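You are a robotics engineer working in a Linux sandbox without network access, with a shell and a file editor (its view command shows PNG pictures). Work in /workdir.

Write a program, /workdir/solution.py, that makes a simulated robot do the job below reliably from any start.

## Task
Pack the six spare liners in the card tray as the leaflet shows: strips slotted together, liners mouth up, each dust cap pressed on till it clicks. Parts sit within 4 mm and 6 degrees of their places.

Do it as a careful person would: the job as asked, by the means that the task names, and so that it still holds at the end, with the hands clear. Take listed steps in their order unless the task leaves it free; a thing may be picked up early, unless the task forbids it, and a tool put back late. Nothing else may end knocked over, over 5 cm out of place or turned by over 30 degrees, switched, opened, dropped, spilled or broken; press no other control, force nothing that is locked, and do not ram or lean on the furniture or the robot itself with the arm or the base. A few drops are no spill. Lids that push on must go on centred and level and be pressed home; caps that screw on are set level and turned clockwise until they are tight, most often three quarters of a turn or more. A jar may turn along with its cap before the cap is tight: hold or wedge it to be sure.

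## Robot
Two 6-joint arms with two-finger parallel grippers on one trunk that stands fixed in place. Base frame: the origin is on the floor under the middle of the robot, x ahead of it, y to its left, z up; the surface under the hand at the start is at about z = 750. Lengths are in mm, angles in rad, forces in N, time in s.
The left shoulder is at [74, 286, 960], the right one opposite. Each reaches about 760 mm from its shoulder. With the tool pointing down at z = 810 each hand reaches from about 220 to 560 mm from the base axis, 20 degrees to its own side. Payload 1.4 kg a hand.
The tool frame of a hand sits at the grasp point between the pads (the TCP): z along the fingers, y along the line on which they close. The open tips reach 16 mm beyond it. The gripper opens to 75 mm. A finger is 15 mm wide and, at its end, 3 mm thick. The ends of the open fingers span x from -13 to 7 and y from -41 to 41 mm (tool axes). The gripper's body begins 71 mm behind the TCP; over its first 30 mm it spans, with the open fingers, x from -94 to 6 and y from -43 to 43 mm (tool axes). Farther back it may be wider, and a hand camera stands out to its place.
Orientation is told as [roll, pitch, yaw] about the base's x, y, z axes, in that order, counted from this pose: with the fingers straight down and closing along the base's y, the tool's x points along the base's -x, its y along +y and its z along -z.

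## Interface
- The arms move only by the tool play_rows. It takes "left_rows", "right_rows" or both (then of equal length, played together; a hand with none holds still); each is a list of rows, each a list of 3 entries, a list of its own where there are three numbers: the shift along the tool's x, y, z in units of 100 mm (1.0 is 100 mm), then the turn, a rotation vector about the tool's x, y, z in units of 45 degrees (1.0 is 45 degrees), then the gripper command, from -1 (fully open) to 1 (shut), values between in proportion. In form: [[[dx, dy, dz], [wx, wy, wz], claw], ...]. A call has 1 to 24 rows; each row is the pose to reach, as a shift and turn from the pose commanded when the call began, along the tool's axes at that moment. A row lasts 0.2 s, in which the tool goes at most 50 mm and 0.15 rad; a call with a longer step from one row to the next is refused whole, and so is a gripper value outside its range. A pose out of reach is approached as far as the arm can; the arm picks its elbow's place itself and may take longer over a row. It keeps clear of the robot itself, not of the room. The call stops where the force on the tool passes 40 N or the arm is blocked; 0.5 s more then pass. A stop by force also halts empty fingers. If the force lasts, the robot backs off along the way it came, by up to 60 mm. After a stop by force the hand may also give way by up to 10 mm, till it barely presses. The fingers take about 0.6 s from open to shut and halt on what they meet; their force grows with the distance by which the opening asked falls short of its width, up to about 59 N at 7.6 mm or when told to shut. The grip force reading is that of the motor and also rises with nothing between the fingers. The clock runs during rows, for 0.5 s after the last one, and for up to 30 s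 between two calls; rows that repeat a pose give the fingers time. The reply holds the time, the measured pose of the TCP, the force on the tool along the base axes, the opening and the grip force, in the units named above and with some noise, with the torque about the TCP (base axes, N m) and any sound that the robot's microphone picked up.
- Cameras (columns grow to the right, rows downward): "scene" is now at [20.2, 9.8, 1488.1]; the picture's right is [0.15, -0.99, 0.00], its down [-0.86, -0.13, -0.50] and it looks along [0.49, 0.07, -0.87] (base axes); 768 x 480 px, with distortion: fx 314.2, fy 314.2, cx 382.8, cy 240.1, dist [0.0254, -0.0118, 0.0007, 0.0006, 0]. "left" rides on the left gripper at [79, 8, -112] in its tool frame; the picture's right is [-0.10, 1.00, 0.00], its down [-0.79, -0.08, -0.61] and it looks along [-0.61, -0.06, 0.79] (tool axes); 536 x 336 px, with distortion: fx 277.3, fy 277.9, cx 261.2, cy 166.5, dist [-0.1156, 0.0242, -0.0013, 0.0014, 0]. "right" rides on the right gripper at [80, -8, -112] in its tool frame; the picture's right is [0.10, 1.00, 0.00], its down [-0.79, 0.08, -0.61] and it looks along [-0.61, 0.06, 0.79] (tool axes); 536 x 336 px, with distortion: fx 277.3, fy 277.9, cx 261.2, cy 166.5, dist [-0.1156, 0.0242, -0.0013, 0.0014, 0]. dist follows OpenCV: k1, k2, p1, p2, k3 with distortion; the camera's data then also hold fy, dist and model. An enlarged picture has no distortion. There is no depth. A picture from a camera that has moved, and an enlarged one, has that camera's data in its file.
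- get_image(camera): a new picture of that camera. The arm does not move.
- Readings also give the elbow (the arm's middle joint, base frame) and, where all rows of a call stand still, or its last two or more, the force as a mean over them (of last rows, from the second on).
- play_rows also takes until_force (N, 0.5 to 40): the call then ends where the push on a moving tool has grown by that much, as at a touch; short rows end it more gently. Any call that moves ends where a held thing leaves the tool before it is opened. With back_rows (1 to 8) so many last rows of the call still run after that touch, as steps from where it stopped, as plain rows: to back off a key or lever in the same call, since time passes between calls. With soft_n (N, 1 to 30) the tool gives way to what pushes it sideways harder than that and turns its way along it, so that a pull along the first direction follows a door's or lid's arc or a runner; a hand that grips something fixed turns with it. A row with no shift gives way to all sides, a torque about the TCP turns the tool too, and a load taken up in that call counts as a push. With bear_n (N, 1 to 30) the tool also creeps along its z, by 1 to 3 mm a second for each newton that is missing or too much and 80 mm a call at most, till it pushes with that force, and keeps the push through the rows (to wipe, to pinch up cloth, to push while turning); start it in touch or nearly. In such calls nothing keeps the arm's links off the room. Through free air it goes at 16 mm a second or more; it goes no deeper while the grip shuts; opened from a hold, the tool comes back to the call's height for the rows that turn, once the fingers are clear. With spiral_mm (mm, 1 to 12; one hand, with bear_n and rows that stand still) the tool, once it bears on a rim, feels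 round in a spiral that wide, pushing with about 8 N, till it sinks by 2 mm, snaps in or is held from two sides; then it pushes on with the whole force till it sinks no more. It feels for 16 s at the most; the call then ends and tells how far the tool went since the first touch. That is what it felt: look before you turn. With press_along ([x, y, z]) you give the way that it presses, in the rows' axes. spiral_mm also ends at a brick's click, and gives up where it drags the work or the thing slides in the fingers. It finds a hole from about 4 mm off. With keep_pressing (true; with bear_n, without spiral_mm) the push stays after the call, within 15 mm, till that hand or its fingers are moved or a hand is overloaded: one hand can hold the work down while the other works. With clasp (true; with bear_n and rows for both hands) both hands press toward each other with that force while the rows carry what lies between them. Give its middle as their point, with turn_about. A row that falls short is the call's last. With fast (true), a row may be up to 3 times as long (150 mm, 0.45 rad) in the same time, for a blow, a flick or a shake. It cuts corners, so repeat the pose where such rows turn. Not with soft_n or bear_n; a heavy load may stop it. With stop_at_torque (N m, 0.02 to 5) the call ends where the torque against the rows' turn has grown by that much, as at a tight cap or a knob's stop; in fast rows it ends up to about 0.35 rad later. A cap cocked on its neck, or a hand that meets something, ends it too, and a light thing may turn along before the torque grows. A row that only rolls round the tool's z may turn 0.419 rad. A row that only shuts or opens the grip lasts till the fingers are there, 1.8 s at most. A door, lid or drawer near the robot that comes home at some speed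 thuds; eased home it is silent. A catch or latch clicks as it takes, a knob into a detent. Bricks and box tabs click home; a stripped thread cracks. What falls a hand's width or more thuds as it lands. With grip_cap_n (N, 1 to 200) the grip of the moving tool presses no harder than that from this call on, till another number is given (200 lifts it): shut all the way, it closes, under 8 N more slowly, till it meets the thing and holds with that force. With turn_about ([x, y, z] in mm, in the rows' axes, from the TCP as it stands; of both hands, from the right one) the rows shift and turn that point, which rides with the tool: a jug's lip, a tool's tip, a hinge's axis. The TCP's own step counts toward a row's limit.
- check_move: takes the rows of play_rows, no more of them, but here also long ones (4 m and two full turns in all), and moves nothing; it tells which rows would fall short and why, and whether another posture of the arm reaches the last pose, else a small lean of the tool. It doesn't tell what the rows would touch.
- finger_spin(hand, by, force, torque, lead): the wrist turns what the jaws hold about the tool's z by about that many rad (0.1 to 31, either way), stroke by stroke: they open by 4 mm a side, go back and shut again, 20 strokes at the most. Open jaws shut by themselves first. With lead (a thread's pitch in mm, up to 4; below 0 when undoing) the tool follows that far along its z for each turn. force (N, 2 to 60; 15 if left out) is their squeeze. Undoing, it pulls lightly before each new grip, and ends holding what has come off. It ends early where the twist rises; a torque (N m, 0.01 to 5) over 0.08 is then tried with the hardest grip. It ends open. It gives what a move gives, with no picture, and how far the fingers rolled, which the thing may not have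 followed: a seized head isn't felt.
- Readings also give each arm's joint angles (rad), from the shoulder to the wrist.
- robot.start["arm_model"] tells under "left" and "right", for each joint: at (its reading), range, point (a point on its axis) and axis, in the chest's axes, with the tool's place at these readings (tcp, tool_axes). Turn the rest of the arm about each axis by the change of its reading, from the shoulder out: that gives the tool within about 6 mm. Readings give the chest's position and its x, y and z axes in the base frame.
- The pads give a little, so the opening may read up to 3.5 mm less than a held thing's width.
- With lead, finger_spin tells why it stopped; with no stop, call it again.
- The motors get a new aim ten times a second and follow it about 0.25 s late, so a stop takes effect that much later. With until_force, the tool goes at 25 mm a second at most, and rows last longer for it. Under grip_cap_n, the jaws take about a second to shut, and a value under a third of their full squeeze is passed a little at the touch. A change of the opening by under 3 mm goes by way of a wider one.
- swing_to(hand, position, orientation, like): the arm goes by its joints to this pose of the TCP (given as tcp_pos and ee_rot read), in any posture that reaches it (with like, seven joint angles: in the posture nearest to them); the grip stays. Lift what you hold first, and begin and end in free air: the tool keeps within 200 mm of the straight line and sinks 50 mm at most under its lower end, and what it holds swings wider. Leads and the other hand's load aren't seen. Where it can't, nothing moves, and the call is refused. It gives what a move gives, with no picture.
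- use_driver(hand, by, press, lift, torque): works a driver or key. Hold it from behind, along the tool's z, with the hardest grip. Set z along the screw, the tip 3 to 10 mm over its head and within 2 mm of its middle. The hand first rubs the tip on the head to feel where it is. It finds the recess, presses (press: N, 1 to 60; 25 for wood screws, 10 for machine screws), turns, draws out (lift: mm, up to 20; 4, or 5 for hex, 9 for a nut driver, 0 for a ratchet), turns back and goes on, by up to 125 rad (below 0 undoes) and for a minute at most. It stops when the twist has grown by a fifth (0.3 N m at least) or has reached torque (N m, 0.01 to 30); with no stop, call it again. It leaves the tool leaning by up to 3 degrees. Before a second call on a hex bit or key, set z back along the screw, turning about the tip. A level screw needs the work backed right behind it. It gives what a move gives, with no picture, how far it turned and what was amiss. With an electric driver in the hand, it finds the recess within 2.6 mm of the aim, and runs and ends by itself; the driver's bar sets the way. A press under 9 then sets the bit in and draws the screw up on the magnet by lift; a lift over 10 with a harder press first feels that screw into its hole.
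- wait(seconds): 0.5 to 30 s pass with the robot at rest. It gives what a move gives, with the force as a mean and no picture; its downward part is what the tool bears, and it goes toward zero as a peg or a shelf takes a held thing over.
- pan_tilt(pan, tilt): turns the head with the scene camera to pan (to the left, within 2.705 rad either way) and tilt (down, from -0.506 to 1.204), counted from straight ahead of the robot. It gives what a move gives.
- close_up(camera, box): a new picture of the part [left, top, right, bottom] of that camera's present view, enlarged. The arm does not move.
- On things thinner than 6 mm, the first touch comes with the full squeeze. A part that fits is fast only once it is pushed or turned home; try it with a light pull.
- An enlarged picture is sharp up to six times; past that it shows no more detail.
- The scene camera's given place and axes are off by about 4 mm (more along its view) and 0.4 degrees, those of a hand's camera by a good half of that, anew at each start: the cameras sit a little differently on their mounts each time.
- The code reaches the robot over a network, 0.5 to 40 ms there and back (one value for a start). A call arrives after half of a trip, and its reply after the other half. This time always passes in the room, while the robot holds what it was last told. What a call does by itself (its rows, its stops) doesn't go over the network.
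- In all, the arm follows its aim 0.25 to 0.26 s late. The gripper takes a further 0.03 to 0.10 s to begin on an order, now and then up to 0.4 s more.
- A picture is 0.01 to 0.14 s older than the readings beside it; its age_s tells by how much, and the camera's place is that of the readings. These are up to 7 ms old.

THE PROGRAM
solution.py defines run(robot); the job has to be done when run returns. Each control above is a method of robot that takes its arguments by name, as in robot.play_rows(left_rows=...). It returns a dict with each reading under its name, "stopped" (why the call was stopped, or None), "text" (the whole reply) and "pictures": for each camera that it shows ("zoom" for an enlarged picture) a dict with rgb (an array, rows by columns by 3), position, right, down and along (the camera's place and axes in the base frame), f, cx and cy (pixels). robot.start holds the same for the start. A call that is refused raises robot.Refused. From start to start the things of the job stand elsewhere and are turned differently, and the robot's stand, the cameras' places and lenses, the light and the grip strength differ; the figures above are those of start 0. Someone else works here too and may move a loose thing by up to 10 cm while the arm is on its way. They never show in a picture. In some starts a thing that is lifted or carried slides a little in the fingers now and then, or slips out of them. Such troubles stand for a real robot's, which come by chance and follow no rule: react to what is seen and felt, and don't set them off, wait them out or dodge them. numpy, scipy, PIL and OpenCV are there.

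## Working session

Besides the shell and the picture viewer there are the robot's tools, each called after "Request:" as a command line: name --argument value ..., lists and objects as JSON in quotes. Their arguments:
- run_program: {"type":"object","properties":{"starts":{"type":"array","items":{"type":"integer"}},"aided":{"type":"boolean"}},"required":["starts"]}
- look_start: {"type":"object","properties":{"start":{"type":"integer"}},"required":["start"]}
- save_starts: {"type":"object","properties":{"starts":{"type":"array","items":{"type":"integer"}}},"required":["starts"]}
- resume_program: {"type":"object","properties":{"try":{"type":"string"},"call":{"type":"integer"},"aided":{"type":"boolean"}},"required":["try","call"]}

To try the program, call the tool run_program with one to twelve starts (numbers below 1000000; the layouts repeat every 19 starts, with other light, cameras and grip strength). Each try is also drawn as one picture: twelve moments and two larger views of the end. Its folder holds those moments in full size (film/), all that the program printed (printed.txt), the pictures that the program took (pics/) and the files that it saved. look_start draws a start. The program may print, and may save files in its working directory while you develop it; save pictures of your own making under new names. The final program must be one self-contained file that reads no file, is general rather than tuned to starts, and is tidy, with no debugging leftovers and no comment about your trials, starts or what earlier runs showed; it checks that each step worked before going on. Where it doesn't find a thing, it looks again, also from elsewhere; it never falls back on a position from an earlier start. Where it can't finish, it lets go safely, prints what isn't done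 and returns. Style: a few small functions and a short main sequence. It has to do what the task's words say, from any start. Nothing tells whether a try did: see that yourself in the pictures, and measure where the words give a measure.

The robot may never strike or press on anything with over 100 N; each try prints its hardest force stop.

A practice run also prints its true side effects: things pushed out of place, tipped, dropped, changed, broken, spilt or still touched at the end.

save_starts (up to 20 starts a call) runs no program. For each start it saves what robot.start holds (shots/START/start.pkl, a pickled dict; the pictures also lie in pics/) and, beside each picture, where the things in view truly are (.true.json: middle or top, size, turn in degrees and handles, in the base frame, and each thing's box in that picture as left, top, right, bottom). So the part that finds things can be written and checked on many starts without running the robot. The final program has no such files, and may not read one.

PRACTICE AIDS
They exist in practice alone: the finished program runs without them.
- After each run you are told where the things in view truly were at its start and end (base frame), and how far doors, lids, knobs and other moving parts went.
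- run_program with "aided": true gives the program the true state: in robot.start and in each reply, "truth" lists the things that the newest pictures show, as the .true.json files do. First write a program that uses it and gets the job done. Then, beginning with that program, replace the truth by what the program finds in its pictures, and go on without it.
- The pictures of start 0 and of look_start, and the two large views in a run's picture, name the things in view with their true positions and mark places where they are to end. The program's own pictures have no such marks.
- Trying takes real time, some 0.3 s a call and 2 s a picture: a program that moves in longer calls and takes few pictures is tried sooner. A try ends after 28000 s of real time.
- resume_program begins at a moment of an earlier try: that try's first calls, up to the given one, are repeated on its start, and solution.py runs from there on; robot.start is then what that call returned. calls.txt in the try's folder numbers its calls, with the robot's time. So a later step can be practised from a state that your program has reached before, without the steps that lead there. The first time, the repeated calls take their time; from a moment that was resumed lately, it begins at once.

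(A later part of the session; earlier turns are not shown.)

```bash
cd /workdir && cat src/g_cell.py src/j_main.py
```

```text
# ---------------------------------------------------------------- the workplace

def note(*a, **k):
    pass


# Where the parts belong, in the tray's frame and in the leaflet's order.
CELLS = [shift(x * CELL, y * CELL / 2, CARD) for x in (-1, 0, 1) for y in (-1, 1)]
CAPPED = shift(0, 0, LINER_HEIGHT - CAP_DEPTH)
SEATS = {"long strip": [shift(0, 0, CARD)],
         "short strip": [shift(x * CELL / 2, 0, CARD) @ turn(Z, 90 * DEG) for x in (1, -1)],
         "liner": CELLS,
         "cap": [at @ CAPPED for at in CELLS]}
BOTH_WAYS = turn(Z, np.array([0, np.pi]))
WORK_AREA = np.array([(200, 680, 0), (280, 680, 125), (820, 680, 125), (190, -560, 0), (800, -450, 0)]) + BENCH * Z


class Cell:
    """The robot and what it knows of the things on the bench."""

    def __init__(self, robot):
        self.robot = robot
        self.arms = [Arm(robot, "left"), Arm(robot, "right")]
        self.head = self.bench = self.tray = self.tray_home = self.holder = self.rack = None
        self.fixed = [Thing("trunk", shift(0, 0, BENCH)), Thing("clutter", shift(800, -560, BENCH))]
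        self.loose, self.packed = [], []       # packed things have their pose in the tray's frame

    @property
    def contents(self):
        return [Thing(thing.kind, self.tray.pose @ thing.pose) for thing in self.packed]

    @property
    def held(self):
        return [arm.held for arm in self.arms if arm.held]

    def things(self, but=None):
        return [thing for thing in self.fixed + self.loose + [self.tray] + self.contents if not (but and thing.is_like(but, 10))]

    def parts(self, kind):
        """The part of this kind that a hand holds, or else the loose ones."""
        return [thing for thing in self.held if thing.kind == kind] or [thing for thing in self.loose if thing.kind == kind]

    def free_seats(self, kind):
        return [seat for seat in SEATS[kind] if not any(np.allclose(thing.pose, seat) for thing in self.packed)]

    def inset(self, points):
        """How far points are from the bench's edge."""
        return -(points[..., :2] @ self.bench[:, :2].T + self.bench[:, 2]).max(-1)

    # ---- moving about

    def park(self, arm):
        if np.abs(arm.joints - arm.parked).max() > 0.15:
            arm.follow(plan_route(arm, arm.parked, self.things()))

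    def travel(self, arm, joints):
        """Parks the other arm and takes this one to a posture, the last stretch after a fresh reading."""
        self.park(self.arms[arm is self.arms[0]])
        route = np.vstack([arm.joints, plan_route(arm, joints, self.things())])
        route = np.vstack([np.linspace(a, b, 30) for a, b in zip(route, route[1:])])
        remaining = row_count(arm.frames(route[::-1])[-1], 1.0)[::-1]
        if remaining[0] > 120:
            arm.follow(route[remaining > 40])
            route = route[remaining <= 40]
        arm.follow(route, 20)

    # ---- looking with the head

    def head_view(self, picture):
        """A view from the head, blind where the arms are."""
        view = View(picture, self.head.pose)
        for arm in self.arms:
            centres, radii = arm_spheres(arm, arm.joints, arm.width)
            for pixel, size in zip(view.project(centres), (radii + 7) * view.focal[0] / length(centres - view.eye)):
                cv2.circle(view.blind, tuple(pixel.astype(int).tolist()), int(size), 1, -1)
        return view

    def enlarge(self, box):
        return self.robot.close_up(camera="scene", box=[float(edge) for edge in box])["pictures"]["zoom"]

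    def head_look(self, points):
        return self.head_view(self.enlarge(self.head.box_around(points)))

    def overview(self):
        """The whole bench, joined from six enlarged pictures."""
        full = np.array(self.head.rgb.shape[1::-1])
        pixels = np.clip(self.head.project(WORK_AREA), 1, full - 1)
        size = full * (np.ptp(pixels, axis=0) / full / [3, 2]).max() * 1.06
        low, high = np.minimum(pixels.min(0), full - size - 1), np.maximum(pixels.max(0) - size, 0)
        corners = np.stack(grid(np.linspace(low[0], high[0], 3), (low[1], high[1])), -1)
        return mosaic([self.enlarge(np.r_[corner, corner + size]) for corner in corners])

    def first_survey(self):
        """Swings the arms aside and finds everything."""
        for arm in self.arms:
            arm.follow([np.r_[arm.joints[0], arm.parked[1:]], arm.parked])
        self.robot.pan_tilt(pan=0.12, tilt=0.95)
        picture = self.robot.get_image(camera="scene")["pictures"]["scene"]
        self.head = View(picture, camera_pose(picture))
        overview = self.overview()
        rough = find_fixture(self.head_view(overview), "tray")
        height = Fit(self.head_look(rough.hull(20)), rough, spread(8, 8, 10, 0.3, 0.3, 2)).pose[2, 3]
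        self.head = View(picture, shift(0, 0, BENCH - height) @ self.head.pose)
        view = self.head_view(overview)
        self.tray, self.holder, self.rack, leaflet = (find_fixture(view, kind) for kind in ("tray", "holder", "rack", "leaflet"))
        self.fixed += [self.holder, self.rack, leaflet]
        self.bench, self.tray_home = find_bench(view), self.tray.pose
        self.take_stock(view)

    def survey(self):
        """Parks the arms and finds the loose things anew."""
        for arm in self.arms:
            self.park(arm)
        view = self.head_view(self.overview())
        self.find_tray(view)
        self.take_stock(view)

    def find_tray(self, view):
        if not self.track_tray(view):
            found = nearest_turn(find_fixture(view, "tray").pose, self.tray.pose)
            self.tray.pose, self.tray_home = found, found @ inverse(self.tray.pose) @ self.tray_home

    def track_tray(self, view=None):
        """Follows a small shift of the tray; False if the head doesn't see it there."""
        view = view or self.head_look(self.tray.hull(30))
        others = self.things(but=self.tray) + [arm.load for arm in self.arms if arm.held]
        fit = widening_fit(view, self.tray, spread(5, 5, 0.3, 0.15, 0.15, 2.5), others)
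        note("headtray", view, fit, self.tray, others)
        if fit.support < 0.6 or fit.count < 50:
            return False
        self.tray.pose = levelled(fit.pose, BENCH)
        return True

    def take_stock(self, view):
        """Finds the loose parts, and keeps in mind those that are now hidden."""
        before, self.loose = [thing for thing in self.loose if thing.kind in PROFILES], []
        for kind, slot in HOLDER_SLOTS:
            fit = Fit(view, Thing(kind, self.holder.pose @ slot), spread(20, 1, 1, 3, 0.2, 0.5), self.things())
            if fit.support > 0.62 and self.missing(kind) > 0:
                self.loose.append(Thing(kind, self.holder.pose @ slot @ shift(carry(inverse(self.holder.pose), origin(fit.pose)) * X)))
        self.add_parts(view)
        hidden = view.covered(self.things(), 8)
        for thing in before:
            if self.missing(thing.kind) > 0 and self.is_new(thing) and sample(hidden, view.project(thing.hull(0).mean(0))):
                self.loose.append(thing)
        note("stock", view, self)

    def add_parts(self, view):
        """Takes note of the liners and caps that a view shows and that were not known."""
        for liner in find_upright_liners(view, self.things()):
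            lip = view.project(carry(liner.pose, LINER_HEIGHT * Z))
            raised = view.on_plane(lip, BENCH + PLATE + LINER_HEIGHT) - LINER_HEIGHT * Z
            if length(carry(self.rack.pose, RINGS + PLATE * Z) - raised).min() < 20:
                liner.pose = shift(raised)
            if length(origin(self.tray.pose @ np.array(CELLS)) - raised).min() > 35 and self.is_new(liner):
                self.loose.append(liner)
            self.packed += [Thing("liner", seat) for seat in self.free_seats("liner") if length(origin(self.tray.pose @ seat) - raised) < 12]
        self.loose += filter(self.is_new, find_caps(view, self.things()))
        self.loose += find_fallen_liners(view, self.things(), self.missing("liner"))

    def is_new(self, thing):
        return not any(thing.is_like(other, 30) for other in self.loose)

    def missing(self, kind):
        return len(SEATS[kind]) - sum(thing.kind == kind for thing in self.loose + self.packed + self.held)

    def cap_offsets(self):
        """How far each capped liner stands off the middle of its cell, along the tray's axes."""
        for arm in self.arms:
            self.park(arm)
        view = self.head_look(np.vstack([thing.hull(12) for thing in [self.tray] + self.contents]))
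        tray = widening_fit(view, self.tray, spread(3, 3, 1.5, 0.03, 0.03, 1.5), self.things(but=self.tray))
        caps = [Fit(view, Thing("cap", tray.pose @ seat), spread(2.5, 2.5, 0, 0, 0, 0)) for seat in SEATS["cap"]]
        note("final", view, tray, caps, self)
        if min(fit.support for fit in [tray] + caps) < 0.45:
            raise Trouble("the head does not see the tray with its six caps")
        return origin(inverse(tray.pose) @ [fit.pose for fit in caps] - SEATS["cap"]) * [1, 1, 0]

    # ---- looking with the hands

    def calibrate(self, arm):
        """Learns the errors of an arm's readings from views of the tray."""
        for joints in viewpoints(arm, carry(self.tray.pose, 40 * Z), self.things(), 7):
            self.travel(arm, joints)
            view = arm.look()
            fit = widening_fit(view, self.tray, 2 * arm.doubt(view, self.tray.pose), self.things(but=self.tray))
            note("cal", view, fit, self.tray)
            if fit.support > 0.8 and fit.count > 100:
                arm.learn(view, fit, self.tray.pose)
        if len(arm.sightings) < 4:
            raise Trouble(f"the {arm.side} hand's camera did not find the tray")

    def see_tray(self, arm):
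        """The tray's pose as this hand now sees it."""
        view, others = arm.look(), self.things(but=self.tray) + ([arm.load] if arm.held else [])
        fit = widening_fit(view, self.tray, 2 * arm.doubt(view, self.tray.pose) + spread(3, 3, 1, 0.2, 0.2, 1.5), others)
        note("tray", view, fit, self.tray, others)
        if fit.support < 0.65 or fit.count < 40:
            raise Trouble("the tray is not where it was")
        self.tray.pose = levelled(fit.pose, BENCH)
        return fit.pose

    def see(self, arm, thing):
        """A thing's pose as this hand now sees it."""
        if thing is self.tray:
            return self.see_tray(arm)
        view = arm.look(None if thing.kind in STRIP_LENGTH else thing.hull(25))
        play = spread(5, 5, 1, 0.5, 0.1, 0.5) if tilt(thing.pose) < 10 * DEG else spread(2, 2, 2, 2, 0.5, 0)
        covariance, others = arm.doubt(view, thing.pose) + play, self.things(but=thing)
        fit = Fit(view.yellowness(), thing, covariance, others, cap_silhouette) if thing.kind == "cap" else Fit(view, thing, covariance, others)
        note("see", view, fit, thing, self.things(but=thing))
        if fit.support < 0.5 or fit.count < 20:
            self.loose = [other for other in self.loose if other is not thing]
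            raise Trouble(f"a {thing.kind} is not where it was")
        return fit.pose

    def search(self, kind):
        """Looks for a part with the head, and then with the hands where the large things hide the bench from it."""
        self.survey()
        for thing, arm in itertools.product((self.tray, self.holder, self.rack), self.arms):
            behind = self.head.on_plane(self.head.project(origin(thing.pose) + 130 * Z), BENCH)
            for joints in viewpoints(arm, behind, self.things(), 2):
                if self.parts(kind):
                    return
                self.travel(arm, joints)
                self.add_parts(arm.look())
                note("search", [self.missing(k) for k in SEATS])
        if not self.parts(kind):
            raise Trouble(f"no further {kind} is in sight")

    def study(self, arm, liner):
        """Settles how a fallen liner lies, from several views of the hand."""
        middle, views = liner.hull(0).mean(0), []
        for joints in viewpoints(arm, middle, self.things(), 3):
            self.travel(arm, joints)
            views.append(arm.look(liner.hull(50)))
        if views:
            pose, score = fit_fallen_liner(views, self.things(but=liner), middle)
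            note("study", views, pose, score)
            if score < 0.6:
                self.loose.remove(liner)
                raise Trouble("a fallen liner is not where it was")
            liner.pose = pose


def nearest_turn(pose, like):
    """The pose or its half turn, whichever is nearer to another."""
    return pose @ BOTH_WAYS[int(pose[:3, 0] @ like[:3, 0] < 0)]


# ---------------------------------------------------------------- choosing what to carry where

REGRIP = 2.0       # the cost of setting a thing down on the way
POOR_GRIP = 3.5    # the cost at which a strip is gripped anew


def arms_for(cell, thing):
    return [arm for arm in cell.arms if arm.held is thing] or cell.arms


def direct_carry(cell, thing, place, others):
    return cheapest(plan_carry(arm, thing, others, place @ turn(Z, SPINS)) for arm in arms_for(cell, thing))


def free_spots(cell, others, count):
    """Places on the bench that are well apart and have the most room around them."""
    spots = np.stack(grid(np.arange(270, 580, 20), np.arange(-330, 540, 20), [BENCH]), -1)
    room = np.min([thing.distance(spots + 10 * Z) for thing in others], 0)
    order = np.argsort(length(spots[:, :2] - [370, 100]) / 8 - np.minimum(room, 110))
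    spots, chosen = spots[order[(room[order] > 50) & (cell.inset(spots[order]) > 60)]], []
    while len(spots) and len(chosen) < count:
        chosen.append(spots[0])
        spots = spots[length(spots - spots[0]) > 85]
    return chosen


def slides_freely(cell, thing, goal):
    """Whether a thing can slide to a pose without coming close, or closer, to any other or to the bench's edge."""
    spheres = Thing(thing.kind, np.eye(4)).spheres()
    way = carry(between(thing.pose, goal, np.linspace(0, 1, 9)), spheres[:, :3])
    others = cell.fixed + cell.loose if thing is cell.tray else cell.things(but=thing)
    rooms = np.array([room_around(way, spheres[:, 3], [other]) for other in others] + [cell.inset(way).min(1) - 20])
    return (rooms >= np.minimum(rooms[:, :1] - 0.5, 12)).all()


def filled_tray(cell):
    """The tray and its liners as they will stand when the caps' turn comes."""
    return [Thing("tray", cell.tray_home)] + [Thing("liner", cell.tray_home @ seat) for seat in CELLS]


def staged_carry(cell, thing, place, later=()):
    """The cheapest way to stand a thing on the bench where it can be gripped better, also once the later things are there.

    A carry without a place only picks up a fallen liner, which then needs another grip.
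    """
    others, stops = cell.things(but=thing), []
    for spot in free_spots(cell, [*others, *later], 8):
        onward = direct_carry(cell, Thing(thing.kind, shift(spot)), place, [*others, *later]).cost
        stops += [(pose, REGRIP + onward) for pose in shift(spot + 5 * Z) @ turn(Z, SPINS) if onward < np.inf]
    poses, costs = (np.array([stop[i] for stop in stops]) for i in (0, 1))
    plans = [plan_carry(arm, thing, others, poses, costs) for arm in arms_for(cell, thing)]
    for arm in arms_for(cell, thing):
        if thing.kind == "liner" and (thing is arm.held or tilt(thing.pose) > 10 * DEG):
            plans += [Carry(3 * REGRIP + cost + (grip[2, 0] > 0), arm, thing, grip, grip) for grip, _, cost in zip(*usable_grips(arm, thing, others))]
    return cheapest(plans)


def strip_carry(cell, strip, place):
    """The cheapest way to take a strip to a place, if need be with a second grip on the way."""
    plans, others = [], cell.things(but=strip)
    for arm, stance in itertools.product(arms_for(cell, strip), place @ BOTH_WAYS):
        grips = usable_grips(arm, strip, others)
        costs = grips.cost + np.minimum(seating_costs(arm, stance, grips.holding, others), POOR_GRIP)
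        plans += [Carry(cost, arm, strip, closing, holding, stance) for closing, holding, cost in zip(*grips[:2], costs)]
    return cheapest(plans)


def choose_carry(cell, things, place):
    """The carry that best brings one of the things toward a place. Far liners go first, while the hand has room to lean."""
    def urgency(plan):
        return plan.cost - (origin(plan.thing.pose)[0] / 200 if plan.thing and plan.thing.kind == "liner" else 0)

    if things[0].kind in STRIP_LENGTH:
        return cheapest(strip_carry(cell, strip, place) for strip in things)
    best = min((direct_carry(cell, thing, place, cell.things(but=thing)) for thing in things), key=urgency)
    for thing in sorted(things, key=lambda thing: origin(thing.pose)[0]) if best.cost > REGRIP + 1 else []:
        staged = staged_carry(cell, thing, place)
        if staged.cost < np.inf:
            return cheapest([best, staged])
    return best


def pick_cost(cell, thing, others):
    return min(usable_grips(arm, thing, others).cost.min(initial=np.inf) for arm in cell.arms)


def plan_reseat(cell, pose):
    """The cheapest grip on a packed liner, which the hand finds by its cap."""
    liner, cap = Thing("liner", pose), Thing("cap", pose @ CAPPED)
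    others = [thing for thing in cell.things(but=liner) if not thing.is_like(cap, 10)]
    return cheapest(Carry(cost, arm, cap, inverse(CAPPED) @ grip, grip)
                    for arm in cell.arms for grip, _, cost in zip(*usable_grips(arm, liner, others)))


def plan_slide(cell, cap):
    """The cheapest way to sweep a cap, with the flat of the shut fingers, to where it is easy to grip."""
    slope, lean, face = grid(np.arange(0, 61, 10) * DEG, np.arange(-65, 66, 5) * DEG, (-90 * DEG, 90 * DEG))
    turned = turn(Y, slope) @ turn(X, lean) @ turn(Z, face) @ DOWN
    beyond = np.minimum((6 * np.abs(turned[:, 2, 0]) - 10) / turned[:, 2, 2], 11)
    touches = shift(-CAP_RADIUS - 3 - 3 * slope, 0, 13) @ turned @ shift(0, 0, beyond - 15)
    others, back, plans = cell.things(but=cap), shift(0, 0, -HANDLING["cap"].back), []
    for bearing, distance in itertools.product(SPINS, (40, 75, 110)):
        ahead = carry(turn(Z, bearing), X)
        goal = shift(distance * ahead) @ cap.pose
        onward = pick_cost(cell, Thing("cap", goal), others) if slides_freely(cell, cap, goal) else np.inf
        for arm in cell.arms if onward < np.inf else []:
            way = shift(np.outer([-10, distance / 2, distance], ahead) + origin(cap.pose))[:, None] @ turn(Z, bearing) @ touches
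            cost = onward + distance / 300 + slope ** 2 + lean ** 2 / 2 + awkwardness(arm, [*way, way[0] @ back, way[2] @ back], others, 0, 18)
            plans.append(Carry(cost.min(), arm, cap, inverse(cap.pose) @ way[0, cost.argmin()], None, goal))
    return cheapest(plans)


def plan_drag(cell, goal):
    """The cheapest way to slide the tray to a pose."""
    plans, way = [], HANDLING["tray"]
    for arm in cell.arms:
        grips = usable_grips(arm, cell.tray, cell.things(but=cell.tray))
        for grip, cost in zip(grips.closing[:60], grips.cost):
            stages = np.vstack([between(cell.tray.pose, goal, np.linspace(0.2, 1, 5)) @ grip, [goal @ grip @ shift(0, 0, -way.back)]])
            cost += awkwardness(arm, stages[:, None], cell.fixed + cell.loose, way.release, 20)[0]
            plans.append(Carry(cost, arm, cell.tray, grip, grip, goal))
    return cheapest(plans)


def drag_away_from(cell, cap, enough):
    """A drag of the tray that gives enough room to grip a cap, if it needs more."""
    goals = [shift(carry(turn(Z, bearing), distance * X)) @ cell.tray.pose for distance in (40, 70) for bearing in SPINS[::2]]
    for goal in [cell.tray.pose] + goals:
        if slides_freely(cell, cell.tray, goal) and pick_cost(cell, cap, cell.fixed + [Thing("tray", goal)]) < enough:
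            return NO_CARRY if goal is cell.tray.pose else plan_drag(cell, goal)
    return NO_CARRY


def drag_for_strips(cell):
    """A drag of the tray to where the strips are much easier to put in, if there is one."""
    x, y, yaw = grid(np.arange(-120, 41, 20), np.arange(-140, 61, 20), np.arange(-60, 61, 12) * DEG)
    goals = shift(x, y, 0) @ cell.tray.pose @ turn(Z, yaw)
    effort = np.hypot(x, y) / 200 + np.abs(yaw) / 2
    arm = cell.arms[int(cell.holder.pose[1, 3] < 0)]
    jobs = [(seat @ BOTH_WAYS[:, None], strip_grips(Thing(kind, seat), STRIP_SLANTS[:1])) for kind in STRIP_LENGTH for seat in cell.free_seats(kind)]
    reach = np.zeros(len(goals))
    for seats, grips in jobs:
        tools = goals[:, None, None] @ seats @ grips.holding[1::2]
        joints = arm.joints_for(np.array([tools, shift(0, 0, HANDLING["long strip"].drop) @ tools]), 0.06)
        reach += (strain(joints).max(0) + grips.cost[1::2]).min((1, 2))
    least = effort + 1.5 * (effort > 0) + 1.5 * reach
    best = NO_CARRY
    for i in itertools.islice((i for i in np.argsort(least) if slides_freely(cell, cell.tray, goals[i])), 60):
        if least[i] > best.cost - 0.2:
            break
        others = cell.fixed + [thing for thing in cell.loose if thing.kind != "long strip"] + [Thing("tray", goals[i])]
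        cost = least[i] - reach[i] + sum((grips.cost + seating_costs(arm, goals[i] @ seats, grips.holding, others)).min() for seats, grips in jobs)
        if cost < best.cost:
            plan = plan_drag(cell, goals[i]) if effort[i] else Carry(0)
            best = cheapest([best, plan._replace(cost=cost + plan.cost / 2)])
    return best


# ---------------------------------------------------------------- the job

TOLERANCE, LINER_PLAY = 4.0, 3.5       # how far a part may be off its place, and how far a cell lets a liner go
PUT = {"long strip": put_strip, "short strip": put_strip, "liner": put_liner, "cap": put_cap}


def fetch(cell, things, choose):
    """Picks up one of the things, as chosen. A fallen liner is first studied, and may need a second grip."""
    plan = choose(things)
    if plan.arm and plan.thing is not plan.arm.held and tilt(plan.thing.pose) > 10 * DEG:
        cell.study(plan.arm, plan.thing)
        plan = choose([plan.thing])
    note("PLAN", plan)
    if plan.arm and plan.thing is not plan.arm.held:
        pick_up(cell, plan)
    if plan.arm and plan.place is None:
        regrip_liner(cell, plan.arm)
        plan = choose([plan.arm.held])
        note("PLAN", plan)
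    if plan.place is None:
        raise Trouble(f"no arm can carry the next {things[0].kind}")
    return plan


def set_aside(cell, thing):
    place = cell.tray_home @ SEATS[thing.kind][0]
    later = filled_tray(cell) if thing.kind == "cap" else filled_tray(cell)[:1]
    plan = fetch(cell, [thing], lambda things: staged_carry(cell, things[0], place, later))
    set_down(cell, plan.arm, plan.place)


def clear_tray(cell):
    """Stands up elsewhere any liner that leans on the tray."""
    for thing in cell.held:
        set_aside(cell, thing)
    for liner in cell.parts("liner"):
        if tilt(liner.pose) > 10 * DEG and cell.tray.distance(liner.hull(0)).min() < 15:
            set_aside(cell, liner)


def uncover_caps(cell):
    """Moves into the open any cap that the filled tray would hem in, and first what is in the way of that."""
    clear_tray(cell)
    for cap in cell.parts("cap"):
        enough = pick_cost(cell, cap, cell.fixed) + 1.5
        if cap not in cell.loose or pick_cost(cell, cap, cell.fixed + filled_tray(cell)) <= enough:
            continue
        drag_tray(cell, drag_away_from(cell, cap, enough))
        for neighbour in sorted(cell.loose, key=lambda thing: thing.distance(origin(cap.pose)))[1:3]:
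            without = [thing for thing in cell.things(but=cap) if thing is not neighbour]
            if pick_cost(cell, cap, cell.things(but=cap)) > max(enough, pick_cost(cell, cap, without) + 1):
                set_aside(cell, neighbour)
        if pick_cost(cell, cap, cell.things(but=cap)) < enough + 1:
            set_aside(cell, cap)


def draw_tray_near(cell):
    drag_tray(cell, drag_for_strips(cell))


def put_tray_back(cell):
    """Slides the tray back to about where it stood, if it is far off."""
    step = as_step(inverse(cell.tray_home) @ cell.tray.pose)
    excess = max(length(step[:3]) / 28, abs(step[5]) / (16 * DEG))
    if excess > 1 and not cell.held:
        drag_tray(cell, plan_drag(cell, between(cell.tray_home, cell.tray.pose, 0.3 / excess)))


def free_a_cap(cell):
    """Where all caps that are left are hard to grip, sweeps one out into the open."""
    for _ in range(3):
        caps = [cap for cap in cell.parts("cap") if cap in cell.loose]
        easiest = min((pick_cost(cell, cap, cell.things(but=cap)) for cap in caps), default=0)
        plan = cheapest(plan_slide(cell, cap) for cap in caps) if easiest > 2.2 else NO_CARRY
        if plan.cost >= easiest + 1:
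            return
        note("PLAN", plan)
        slide_cap(cell, plan)


def pack(cell, kind):
    """Fills the seats of one kind of part, those far from the working arm first."""
    while cell.free_seats(kind):
        base = cell.arms[kind != "liner"].base
        seat = max(cell.free_seats(kind), key=lambda seat: length(origin(cell.tray.pose @ seat) - base))
        if not cell.parts(kind):
            cell.search(kind)
        if kind == "liner":
            put_tray_back(cell)
        if kind == "cap":
            free_a_cap(cell)
        tray = cell.tray.pose
        plan = fetch(cell, cell.parts(kind), lambda things: choose_carry(cell, things, tray @ seat))
        if length(origin(plan.place - tray @ seat)) > 1:
            set_down(cell, plan.arm, plan.place)
            continue
        PUT[kind](cell, plan.arm, inverse(tray) @ plan.place)
        cell.packed.append(Thing(kind, seat))
        let_go(plan.arm, HANDLING[kind].release, HANDLING[kind].back)
        note("DONE", cell, kind)


def centre_liners(cell):
    """Only in a corner of its cell is a liner too far off its place, so those near one are moved."""
    for _ in range(5):
        offsets = cell.cap_offsets()
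        at_worst = length(np.minimum(np.abs(offsets[:, :2]) + 0.7, LINER_PLAY))
        if at_worst.max() < TOLERANCE:
            return
        for i in np.flatnonzero(at_worst >= TOLERANCE):
            reseat_liner(cell, CELLS[i], offsets[i])
    raise Trouble("a liner stays off the middle of its cell")


def get_clear(cell, arm):
    """Lifts a hand away from whatever it touches."""
    if not still_holds(arm) and arm.opening < OPEN:
        arm.held = None
        arm.grip(min(arm.width + 12, OPEN))
    for _ in range(5):
        if clearance(arm, arm.joints, cell.things(), arm.width, arm.held) > 15:
            break
        ways = [Z, Z - unit(origin(arm.pose) - arm.base)] + [-arm.pose[:3, 2]]
        poses = shift(30 * unit(np.array(ways if arm.held else ways[::-1]))) @ arm.pose
        for pose in poses[~np.isnan(arm.joints_for(poses)[:, 0])][:1]:
            arm.line_to(pose, 7, touching=True)


def recover(cell, afresh):
    """Gets the hands clear and looks anew. To begin afresh, a liner or cap in hand is set down."""
    for arm in cell.arms:
        get_clear(cell, arm)
    for arm in cell.arms:
        if arm.held and not cell.track_tray():
            cell.travel(arm, arm.aside)
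            cell.find_tray(cell.head_view(cell.overview()))
        if arm.held and arm.held.kind in PROFILES and afresh:
            set_aside(cell, arm.held)
    if not cell.held:
        cell.survey()


def persist(cell, step, *details):
    """Does a step, and takes it up again after each setback for as long as there is progress."""
    setbacks = collections.Counter()
    while True:
        try:
            if setbacks:
                recover(cell, setbacks[len(cell.packed)] in (2, 4))
            return step(cell, *details)
        except (Trouble, cell.robot.Refused) as setback:
            note("SETBACK", setback)
            setbacks[len(cell.packed)] += 1
            if setbacks[len(cell.packed)] > 5:
                raise
            print(f"Setback: {setback}.")


def withdraw(cell, arm):
    """Rests whatever the hand still holds on the bench, and parks the arm."""
    get_clear(cell, arm)
    if arm.held and arm.held.kind in PROFILES:
        set_aside(cell, arm.held)
    elif arm.held:
        rest_on_bench(cell, arm, np.eye(4), inverse(arm.held.pose)[None], np.zeros(1))
        let_go(arm, OPEN, 60)
    cell.park(arm)


def run(robot):
    cell = Cell(robot)
    try:
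        cell.first_survey()
        for arm in cell.arms:
            persist(cell, Cell.calibrate, arm)
        persist(cell, clear_tray)
        persist(cell, draw_tray_near)
        persist(cell, pack, "long strip")
        persist(cell, pack, "short strip")
        persist(cell, uncover_caps)
        persist(cell, pack, "liner")
        persist(cell, pack, "cap")
        persist(cell, centre_liners)
    except (Trouble, robot.Refused) as trouble:
        print(f"Giving up: {trouble}.")
    for arm in cell.arms if cell.tray else []:
        with contextlib.suppress(Trouble, robot.Refused):
            withdraw(cell, arm)
    left_over = [f"{len(cell.free_seats(kind))} x {kind}" for kind in SEATS if cell.free_seats(kind)]
    print(f"Not packed: {', '.join(left_over)}." if left_over else "The tray is packed.")
```

```bash
cd /workdir && cat src/h_handling.py
```

```text
# ---------------------------------------------------------------- picking up and letting go

def approach(cell, plan, opening, back):
    """Goes to a thing, looks at it once more and brings the fingers in. Returns the pose aimed at."""
    arm = plan.arm
    arm.opening = OPEN if opening else 0
    cell.travel(arm, arm.reach(plan.thing.pose @ plan.closing @ shift(0, 0, -back)))
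    aim = cell.see(arm, plan.thing) @ plan.closing
    arm.opening = opening
    for distance, stride in ((0.7 * back, 20), (0.4 * back, 8), (7, 6), (0, 3)):
        arm.line_to(aim @ shift(0, 0, -distance), stride)
    arm.settle(aim, 2.0, 3)
    return aim


def shut_on(arm, kind, aim, force=200):
    """Shuts the fingers on a thing. Returns how far the hand was off its aim."""
    miss = nudge(as_step(inverse(aim) @ arm.pose) * [1, 0, 1, 0, 1, 0])
    arm.grip(0, force)
    note("gripped", arm.width, as_step(inverse(aim) @ arm.pose)[:3])
    if not HANDLING[kind].width * 0.85 - 2 < arm.width < HANDLING[kind].width + 14:
        raise Trouble(f"the fingers did not close on the {kind}")
    return miss


def pick_up(cell, plan):
    arm, thing, way = plan.arm, plan.thing, HANDLING[plan.thing.kind]
    aim = approach(cell, plan, way.opening, way.back)
    arm.held = Thing(thing.kind, inverse(plan.holding @ shut_on(arm, thing.kind, aim)))
    cell.loose.remove(thing)
    lifted = shift(0, 0, way.lift) @ arm.pose
    for pull in (0, 1, 5, 10):
        with arm.pushing(pull * Z):
            arm.line_to(lifted, 5, touching=True)
        note("lifted", arm.width, origin(arm.pose - lifted), arm.force)
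        if origin(lifted - arm.pose)[2] < 8:
            return check_hold(arm)
    cell.loose.append(thing)
    let_go(arm, way.opening, way.back)
    raise Trouble(f"the {thing.kind} does not come up")


def still_holds(arm):
    return arm.held is not None and arm.width > HANDLING[arm.held.kind].width * 0.85 - 2


def check_hold(arm):
    if not still_holds(arm):
        raise Trouble(f"the {arm.held.kind} slipped out of the fingers")


def seen_grip(arm, view):
    """The tool's pose in the frame of the liner or cap that it holds, as far as its camera can tell."""
    load = arm.load
    across = np.outer(*[inverse(arm.held.pose)[:3, 1]] * 2)
    slides = spread(1, 1, 1, 0.3, 0.3, 0) + np.kron(np.diag([9, 0]), np.eye(3) - across) + np.kron(np.diag([0, (4 * DEG) ** 2]), across)
    slides = transfer(slides, shift(0, 0, 0.6 * PROFILES[load.kind][-1, 0]))
    fits = [widening_fit(view, load, slides, enough=0.7 if load.kind == "liner" else 0.85)]
    for offset in (-10, -6, -3, 3, 6, 10) if load.kind == "cap" else ():      # from a low angle a cap's circles are easily mixed up
        fits.append(Fit(view, Thing("cap", shift(offset * unit(view.tool[:3, 0] * [1, 1, 0])) @ load.pose), slides / 4))
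    fit = max(fits, key=lambda fit: fit.support)
    note("held", view, fit, load)
    check_hold(arm)
    if fit.support > 0.7 and length(origin(fit.pose - load.pose)) > (10 if load.kind == "liner" else 3):
        arm.held.pose = inverse(view.tool) @ fit.pose
    return inverse(fit.pose) @ view.tool if fit.support > 0.55 else inverse(arm.held.pose)


def let_go(arm, opening, back):
    """Takes the strain out of the arm, opens the fingers and draws them back."""
    arm.held = None
    arm.press(0 * Z, 0)
    arm.grip(opening)
    arm.line_to(arm.pose @ shift(0, 0, -back), 9)


def lower(arm, tools):
    """Goes down through tool poses, the first of them in free air. False if what it holds is stopped on the way."""
    arm.line_to(tools[0], 8, touching=True)
    arm.settle(tools[0], 2.0)
    for tool in tools[1:]:
        arm.line_to(tool, 4, touching=True)
        note("down", origin(arm.pose - tool), arm.force)
        if origin(arm.pose - tool)[2] > 13:
            return False
    return True


def set_down(cell, arm, place):
    """Sets what the hand holds on the bench."""
    kind, way, place = arm.held.kind, HANDLING[arm.held.kind], levelled(place, BENCH)
    cell.travel(arm, arm.reach(shift(0, 0, 40) @ place @ inverse(arm.held.pose)))
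    seen_grip(arm, arm.look(arm.load.hull(12)))
    lower(arm, shift(0, 0, [12, -4]) @ place @ inverse(arm.held.pose))
    arm.press(origin(arm.held.pose), 2)
    cell.loose.append(Thing(kind, place))
    let_go(arm, way.opening, way.back)


def rest_on_bench(cell, arm, stance, grips, costs):
    """Rests what the hand holds on the bench, where it could change to one of these grips. Returns the cheapest of them."""
    now, kind, things = inverse(arm.held.pose), arm.held.kind, cell.things()
    x, y, spin = grid(np.arange(250, 600, 30), np.arange(-480, 541, 30), SPINS)
    spots, spheres = shift(x, y, BENCH) @ turn(Z, spin) @ stance, Thing(kind, np.eye(4)).spheres()
    centres = carry(spots, spheres[:, :3])
    spots = spots[(room_around(centres, spheres[:, 3], things) > 15) & (cell.inset(centres).min(1) > 50)]
    efforts = np.array([awkwardness(arm, [spots @ grip, shift(0, 0, 45) @ spots @ grip], things, arm.width + 8, 25) for grip in [now, *grips]])
    total = efforts[0] + efforts[1:] + costs[:, None] + length(origin(spots - cell.tray.pose)) / 1000
    if total.min(initial=np.inf) == np.inf:
        raise Trouble(f"there is no room to rest the {kind}")
    better, spot = grips[total.min(1).argmin()], spots[total.min(0).argmin()]
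    note("REGRIP", origin(spot), total.min(), tilt(np.array([now, better]) @ DOWN) / DEG)
    cell.travel(arm, arm.reach(shift(0, 0, 45) @ spot @ now))
    lower(arm, shift(0, 0, [10, -5]) @ spot @ now)
    return better


def regrip(cell, arm, stance, grips, costs):
    """Changes to another grip while the thing rests on the bench between loose fingers."""
    kind, better = arm.held.kind, rest_on_bench(cell, arm, stance, grips, costs)
    aim, arm.held = levelled(arm.load.pose @ inverse(stance), BENCH) @ stance @ better, None
    arm.grip(HANDLING[kind].width + 8)
    arm.line_to(aim, 5)
    arm.settle(aim, 2.0, 3)
    arm.held = Thing(kind, inverse(better @ shut_on(arm, kind, aim)))
    arm.line_to(shift(0, 0, 45) @ aim, 6)


def regrip_liner(cell, arm):
    """Lays the liner down and grips it from nearer its mouth."""
    now = inverse(arm.held.pose)
    facing = turn(Z, heading(now[:3, 1]) - 90 * DEG)
    side, pitches = np.sign(now[2, 0]), np.array([40, 47, 55]) * DEG
    stance = shift(0, 0, PROFILES["liner"][:, 1].max()) @ turn(Y, -side * 90 * DEG) @ shift(0, 0, -LINER_HEIGHT / 2) @ inverse(facing)
    regrip(cell, arm, stance, facing @ round_grips(78, 0, side * pitches, 4, 0).closing, 6 * pitches)


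def drag_tray(cell, plan):
    arm, way = plan.arm, HANDLING["tray"]
    note("PLAN", plan)
    if not arm:
        return
    shut_on(arm, "tray", approach(cell, plan, way.opening, way.back))
    grip = inverse(cell.tray.pose) @ arm.pose
    try:
        for stride in (7, 3):
            arm.line_to(plan.place @ grip, stride, touching=True)
    finally:
        cell.tray.pose = levelled(arm.pose @ inverse(grip), BENCH)
    let_go(arm, way.release, way.back)
    cell.see_tray(arm)


def slide_cap(cell, plan):
    arm, move, back = plan.arm, origin(plan.place - plan.thing.pose), HANDLING["cap"].back
    end = shift(move + 10 * unit(move)) @ approach(cell, plan, 0, back)
    arm.line_to(end, 5, touching=True)
    note("slid", origin(arm.pose - end), arm.force)
    plan.thing.pose = plan.place
    arm.line_to(shift(-6 * unit(move)) @ end @ shift(0, 0, -back), 7)
    cell.survey()


# ---------------------------------------------------------------- the liners and their caps

def put_liner(cell, arm, seat):
    """Lowers a liner a little clear of the strips' edges, and then along their faces past the tray's rim."""
    outward = np.sign(origin(seat).round()) * [1, 1, 0]
    way = shift(np.outer([2, 2, -2, -2, 0, 0], outward) + np.outer([74, 57, 56, 36, 10, -4], Z)) @ seat
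    cell.travel(arm, arm.reach(cell.tray.pose @ shift(0, 0, HANDLING["liner"].drop) @ seat @ inverse(arm.held.pose)))
    for trust, offset in ((0.2, 0), (1, 0), (0.8, 6), (0.8, -6)):
        if not cell.track_tray():
            raise Trouble("the tray is not where it was")
        seen = seen_grip(arm, arm.look(arm.load.hull(12)))
        grip = shift(offset * unit(seen[:3, 0] * [1, 1, 0])) @ between(inverse(arm.held.pose), seen, trust)
        if lower(arm, cell.tray.pose @ way @ grip):
            return
        arm.line_to(cell.tray.pose @ shift(0, 0, HANDLING["liner"].drop) @ seat @ grip, 6, touching=True)
    raise Trouble("the liner does not go down into its cell")


def see_lip(cell, arm, seat):
    """Holds the cap a little beyond its liner, so that the hand's camera sees both. Returns the cap's place and the grip."""
    place = cell.tray.pose @ seat
    tool = place @ inverse(arm.held.pose)
    beyond = unit(origin(place - tool @ arm.mount) * [1, 1, 0])
    cell.travel(arm, arm.reach(shift(14 * beyond + 44 * Z) @ tool))
    view = arm.look(np.vstack([arm.load.hull(6), Thing("cap", place).hull(12)]))
    liner = Thing("liner", place @ inverse(CAPPED))
    fit = widening_fit(view, liner, arm.doubt(view, liner.pose) + spread(4, 4, 1.5, 0.5, 0.5, 0), [arm.load], lip_outline)
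    note("lip", view, fit, liner, [arm.load])
    if fit.support < 0.65 or fit.count < 25:
        raise Trouble("a liner's lip is not in sight")
    return shift(carry(fit.pose, LINER_HEIGHT * Z) - carry(liner.pose, LINER_HEIGHT * Z)) @ place, seen_grip(arm, view)


def cap_at(grip, offset, height, slant):
    """The tool's pose in the frame of a cap's place, when the cap is off along the tool's x, above the lip and slanted."""
    ahead = unit(grip[:3, 0] * [1, 1, 0])
    return shift(offset * ahead + (CAP_DEPTH + height) * Z) @ turn(np.cross(Z, ahead), slant * DEG) @ grip


def hook_cap(arm, place, grip):
    """Dips one side of the cap's rim outside the lip. Returns the place, lowered by as much as the arm lags."""
    arm.line_to(place @ cap_at(grip, 4, 12, 10), 8)
    arm.settle(place @ cap_at(grip, 4, 7, 10), 1.3)
    hooked, lag = place @ cap_at(grip, 4, -1.5, 10), 0.0
    for _ in range(3):
        arm.line_to(shift(0, 0, -lag) @ hooked, 2, touching=True)
        note("hook", origin(inverse(place) @ arm.pose @ inverse(grip)), origin(inverse(place) @ hooked @ inverse(grip)))
        if origin(arm.pose - hooked)[2] < 1:
            break
        lag += min(origin(arm.pose - hooked)[2], 2.5)
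    return shift(0, 0, -lag) @ place


def put_cap(cell, arm, seat):
    """Draws one side of the cap's rim against the lip, which centres it, then levels the cap and presses till it clicks."""
    arm.clicked = False
    for aside in (0, 0, 1.5, -1.5):
        place, grip = see_lip(cell, arm, seat)
        grip = grip @ shift(0, aside, 0)
        aim = hook_cap(arm, place, grip)
        for stage, stride in (((-4, -3, 10), 1), ((0, -4, 0), 4), ((0, -CAP_DEPTH, 0), 2)):
            arm.line_to(aim @ cap_at(grip, *stage), stride, touching=True)
            note("stage", stage, origin(inverse(place) @ arm.pose @ inverse(grip)), arm.clicked)
        for force in (5, 10):
            if arm.clicked or origin(arm.pose @ inverse(grip) - place)[2] < 6:
                arm.press(origin(inverse(grip)), force)
                note("press", force, origin(inverse(place) @ arm.pose @ inverse(grip)), arm.clicked)
            if arm.clicked:
                return
        arm.line_to(place @ cap_at(grip, 0, 22, 0), 6, touching=True)
    raise Trouble("a cap does not click on")


def reseat_liner(cell, seat, offset):
    """Lifts a capped liner a little by its body and sets it down nearer the middle of its cell."""
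    plan, way = plan_reseat(cell, cell.tray.pose @ shift(offset) @ seat), HANDLING["liner"]
    note("PLAN", plan)
    if not plan.arm:
        raise Trouble("no hand gets at a liner that stands off its place")
    arm, aim = plan.arm, approach(cell, plan, way.release + 5, way.back)
    arm.held = Thing("liner", inverse(plan.holding @ shut_on(arm, "liner", aim)))
    move = -cell.tray.pose[:3, :3] @ offset
    goal, down = origin(arm.load.pose) + move, shift(move) @ arm.pose
    try:
        for _ in range(4):
            arm.line_to(shift(0, 0, 12) @ down, 4, touching=True)
            arm.settle(shift(0, 0, 7) @ down, 1.3, 3)
            arm.line_to(shift(0, 0, -4) @ down, 3, touching=True)
            miss = (origin(arm.load.pose) - goal) * [1, 1, 0]
            note("reseat", origin(arm.load.pose) - goal)
            if length(miss) < 1.5:
                break
            down = shift(-0.7 * miss) @ down
    finally:
        let_go(arm, way.release, way.back)
```

```bash
cd /workdir && cat src/f_plan.py
```

```text
# ---------------------------------------------------------------- keeping clear

# The links as spheres: the joint that carries each, its place in that joint's frame, its radius.
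LINK_SPHERES = [(1, (0, 0, 170), 42), (2, (0, 0, 0), 50), (2, (65, 0, 60), 40), (2, (125, 0, 60), 38),
                (2, (185, 0, 60), 38), (3, (0, 0, 0), 45), (3, (74, 0, 55), 42)]
FAR = 60.0


def room_around(centres, radii, things):
    """For each set of spheres, its least distance from the things, up to FAR."""
    room = np.full(centres.shape[:-1], FAR)
    for thing in things:
        near = np.ones(room.shape, bool)
        if thing.kind in PROFILES:
            near = np.abs(centres - origin(thing.pose)).max(-1) < PROFILES[thing.kind][-1, 0] + 30 + radii + FAR
        room[near] = np.minimum(room[near], thing.distance(centres[near]) - np.broadcast_to(radii, room.shape)[near])
    return room.min(-1)


def arm_spheres(arm, joints, opening, held=None):
    frames = arm.frames(joints)
    hand = np.vstack([hand_spheres(opening)] + ([held.spheres()] if held else []))
    links = np.stack([carry(frames[joint], at) for joint, at, _ in LINK_SPHERES], -2)
    return np.concatenate([carry(frames[-1], hand[:, :3]), links], -2), np.r_[hand[:, 3], [r for _, _, r in LINK_SPHERES]]


def own_room(arm, centres, radii):
    """How far the hand keeps off the deck, the shoulder and the upper arm, and the wrist off the first joint's axis."""
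    hand, links, radii = centres[:, :-len(LINK_SPHERES)], centres[:, -len(LINK_SPHERES):], radii[:-len(LINK_SPHERES)]
    gaps = [Thing("deck", shift(0, 0, BENCH)).distance(hand) - 38, length(hand - arm.base + 20 * Z) - 95, length(hand - links[:, :1]) - 75]
    return np.minimum((np.min(gaps, 0) - radii).min(-1), length(links[:, -2:, :2] - arm.base[:2]).min(-1) - 60)


def clearance(arm, joints, things, opening, held=None):
    """The least room around the arm at each row of joint angles; far below zero where it can't get there."""
    valid = ~np.isnan(joints[..., 0])
    room = np.full(valid.shape, -99.0)
    if valid.any():
        centres, radii = arm_spheres(arm, joints[valid], opening, held)
        above_bench = centres[..., 2] - radii - BENCH
        above_bench[(radii < 10) & (above_bench > 0)] = FAR       # the fingers may come close
        own = own_room(arm, centres, radii)
        room[valid] = np.min([room_around(centres, radii, things), above_bench.min(-1), np.where(own > 0, FAR, own)], 0)
    return room


def plan_route(arm, goal, things):
    """Joint angles to pass on the way to the goal: the shortest of many routes that keeps well clear."""
    random = np.random.default_rng(0)
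    ends = np.array([arm.joints, goal])
    end_room = clearance(arm, ends, things, arm.width, arm.held)
    end_places = origin(arm.frames(ends)[-1])
    for wanted, scatter in ((45, 0.0), (45, 0.2), (25, 0.3), (10, 0.5)):
        heights = random.uniform(0, 1, (60, 2, 1)) ** 2
        heights[0] = 0
        raised = ends + heights * [0, -0.7, 0, 0.2, 0, 0] + random.normal(0, scatter, (60, 2, 6))
        raised[..., 1] = np.maximum(raised[..., 1], min(-0.6, *ends[:, 1]))
        corners = np.insert(np.tile(ends, (60, 1, 1)), [1, 1], np.clip(raised, JOINT_LOW + 0.03, JOINT_HIGH - 0.03), 1)
        routes = np.concatenate([np.linspace(corners[:, i], corners[:, i + 1], count, axis=1) for i, count in enumerate((10, 36, 10))], 1)
        places = origin(arm.frames(routes)[-1])
        for i in np.argsort(length(np.diff(places, axis=1)).sum(1)):
            away = length(places[i, :, None] - end_places)
            needed = np.minimum(wanted, np.minimum(np.maximum(end_room, 0) + 0.12 * away, end_room + 0.6 * away).min(1) - 1)
            high_enough = places[i, :, 2].min() > min(BENCH + 130, end_places[:, 2].min() - 3)
            if high_enough and (clearance(arm, routes[i], things, arm.width, arm.held) >= needed).all():
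                return corners[i, 1:]
    raise Trouble(f"no clear route for the {arm.side} arm")


def viewpoints(arm, target, things, count):
    """Postures, as unlike one another as can be, from which the hand's camera faces a point."""
    azimuth, slant, roll, distance = grid(np.arange(-90, 91, 15) * DEG, np.arange(10, 56, 15) * DEG,
                                          np.arange(-75, 76, 25) * DEG, (290, 350))
    cameras = (shift(target) @ turn(Z, heading(target - arm.base) + azimuth) @ turn(Y, np.pi - slant)
               @ shift(0, 0, -distance) @ turn(Z, np.pi / 2 + roll) @ turn(X, -12 * DEG))
    joints = arm.joints_for(cameras @ inverse(arm.mount), 0.12)
    joints = joints[(clearance(arm, joints, things, OPEN) > 45) & (origin(cameras @ inverse(arm.mount))[:, 2] > BENCH + 150)]
    if not len(joints):
        return []
    chosen = [joints[length(joints - joints.mean(0)).argmin()]]
    while len(chosen) < count:
        unlike = length((joints[:, None] - chosen) * [2, 2, 2, 1.5, 1, 0.5]).min(1)
        chosen.append(joints[unlike.argmax()])
    return chosen


# ---------------------------------------------------------------- choosing grips

# The opening to pick a thing with and to let go with, the width it reads when held, how far
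# the hand stands back before and after, how high it lifts and from how high it comes down.
Handling = collections.namedtuple("Handling", "opening release width back lift drop")
HANDLING = {"long strip": Handling(30, 20, 3, 60, 40, 95), "short strip": Handling(30, 20, 3, 60, 40, 95),
            "liner": Handling(75, 63, 55.5, 90, 44, 88), "cap": Handling(66, 50, 38.5, 50, 28, 40),
            "tray": Handling(34, 26, 7, 55, 0, 0)}
SPINS = np.arange(-180, 180, 15) * DEG
# Degrees of roll and of yaw between the fingers and a strip in its holder, and their cost.
STRIP_SLANTS = np.array([(0, 0, 0), (3, 0, 0.6), (5, 0, 1), (5, 2, 2), (5, 4, 4), (5, 6, 6),
                         (6, 8, 9), (7, 10, 13), (9, 11, 18), (12, 12, 25), (15, 13, 33), (19, 14, 42)])

# Ways to hold a thing: the tool's pose in its frame on closing and once it hangs free, and the cost of each.
Grips = collections.namedtuple("Grips", "closing holding cost")
Carry = collections.namedtuple("Carry", "cost arm thing closing holding place", defaults=(None,) * 5)
NO_CARRY = Carry(np.inf)


def strip_grips(strip, slants=STRIP_SLANTS):
    """A far strip is met at a slant. It can lean a little in its rails, and the rest is up to the soft wrist."""
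    spots = (0, -CELL, CELL) if strip.kind == "long strip" else (-30, 30)
    slants = np.unique(np.vstack([slants * [a, b, 1] for a in (-1, 1) for b in (-1, 1)]) + 0.0, axis=0)
    along, flip, pitch, slant = grid(spots, (0, np.pi), np.arange(-65, 31, 5) * DEG, range(len(slants)))
    roll, yaw, cost = slants[slant].T
    lean, tool = np.clip(roll, -5, 5), shift(0, 0, 1.5) @ turn(Z, flip) @ turn(Y, pitch) @ DOWN
    closing = shift(along, 0, 9) @ turn(X, lean * DEG) @ shift(0, 0, 43) @ turn(X, (roll - lean) * DEG) @ turn(Z, yaw * DEG) @ tool
    return Grips(closing, shift(along, 0, 52) @ tool, cost + 3 * (pitch + 20 * DEG) ** 2 + np.abs(along) / 40)


def round_grips(height, spin, pitch, depth, cost):
    """Grips across a round thing, which touch it depth mm beyond the tool's point."""
    tool = shift(0, 0, height) @ turn(Z, spin) @ turn(Y, pitch) @ DOWN @ shift(0, 0, -depth)
    return Grips(tool, tool, cost)


def liner_grips(liner):
    if tilt(liner.pose) < 10 * DEG:
        spin, pitch = grid(SPINS, np.arange(-55, 1, 5) * DEG)
        return round_grips(80, spin, pitch, 6, (pitch + 15 * DEG) ** 2)
    height, side, roll, pitch = grid((45, 78), (0, np.pi), np.arange(-20, 21, 10) * DEG, np.arange(-145, 146, 10) * DEG)
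    return round_grips(height, side + roll, pitch, 4, np.abs(roll) + 0.3 * np.abs(pitch))


def cap_grips(cap):
    spin, pitch = grid(np.arange(-180, 180, 7.5) * DEG, np.r_[-50:-40:2.5, -40:6:5] * DEG)
    return round_grips(9, spin, pitch, 11, 3 * (pitch + 12 * DEG) ** 2)


def tray_grips(tray):
    walls = np.array([shift(x, 67.5, 53) for x in (-CELL, 0, CELL)] + [shift(100, y, 53) @ turn(Z, 90 * DEG) for y in (-32, 32)])
    side, wall, flip, pitch = grid((0, np.pi), range(len(walls)), (0, np.pi), np.arange(-50, 21, 10) * DEG)
    tool = turn(Z, side) @ walls[wall] @ turn(Z, flip) @ turn(Y, pitch) @ DOWN
    return Grips(tool, tool, pitch ** 2)


GRIPS = {"long strip": strip_grips, "short strip": strip_grips, "liner": liner_grips, "cap": cap_grips, "tray": tray_grips}


def strain(joints):
    """A cost that grows toward the joints' limits; infinite beyond them."""
    spare = np.minimum(joints - JOINT_LOW, JOINT_HIGH - joints)
    return np.nan_to_num((8 * np.maximum([0.3, 0.3, 0.55, 0.25, 0.25, 0.25] - spare, 0) ** 2).sum(-1), nan=np.inf)


def crowding(room, wanted):
    return np.where(room > 0.3 * wanted, 4 * np.maximum(1 - room / wanted, 0) ** 2, np.inf)


def awkwardness(arm, stages, others, opening, wanted):
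    """The cost of each way through these stages of tool poses, from the joints' strain and the lack of room."""
    joints = arm.joints_for(np.array(stages), 0.04)
    cost = strain(joints).max(0)
    able = cost < np.inf
    cost[able] += crowding(clearance(arm, joints[:, able], others, opening).min(0), wanted)
    return cost


def cheapest(carries):
    return min([NO_CARRY, *carries], key=lambda plan: plan.cost)


def usable_grips(arm, thing, others):
    """The grips with which the arm can pick the thing up, or the one by which it already holds it."""
    if thing is arm.held:
        return Grips(inverse(thing.pose)[None], inverse(thing.pose)[None], np.zeros(1))
    way, grips = HANDLING[thing.kind], GRIPS[thing.kind](thing)
    picks = thing.pose @ grips.closing
    stages = [picks, picks @ shift(0, 0, -way.back), shift(0, 0, way.lift) @ picks]
    cost = grips.cost + awkwardness(arm, stages, others, way.opening, 14)
    able = cost < np.inf
    cost[able] += crowding(clearance(arm, arm.joints_for(picks)[able], [thing], way.opening), 4)
    best = np.argsort(cost)[:min(200, (cost < np.inf).sum())]
    return Grips(grips.closing[best], grips.holding[best], cost[best])


def seating_costs(arm, place, grips, others):
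    """The cost of lowering a strip to a place, for each of these grips."""
    tools, way = place @ grips, HANDLING["long strip"]
    steep = np.where(grips[..., 2, 2] < -np.cos(48 * DEG), 0, np.inf)
    return steep + awkwardness(arm, [tools, tools @ shift(0, 0, -way.back), shift(0, 0, way.drop) @ tools], others, way.release, 9)


def plan_carry(arm, thing, others, places, place_costs=0.0):
    """The cheapest way for an arm to take a thing to one of the places."""
    way, grips = HANDLING[thing.kind], usable_grips(arm, thing, others)
    grip, place = grid(range(len(grips.cost)), range(len(places)))
    if not len(grip):
        return NO_CARRY
    tools = places[place] @ grips.holding[grip]
    joints = arm.joints_for(np.array([tools, tools @ shift(0, 0, -way.back), shift(0, 0, way.drop) @ tools]), 0.06)
    cost = grips.cost[grip] + (place_costs + np.zeros(len(places)))[place] + strain(joints).max(0)
    order = np.argsort(cost)[:(cost < np.inf).sum()]
    best = NO_CARRY
    for batch in np.array_split(order, len(order) // 150 + 1):
        if not len(batch) or best.cost < cost[batch[0]] + 0.2:
            break
        total = cost[batch] + crowding(clearance(arm, joints[:, batch], others, way.release).min(0), 9)
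        i = batch[total.argmin()]
        best = cheapest([best, Carry(total.min(), arm, thing, grips.closing[grip[i]], grips.holding[grip[i]], places[place[i]])])
    return best
```

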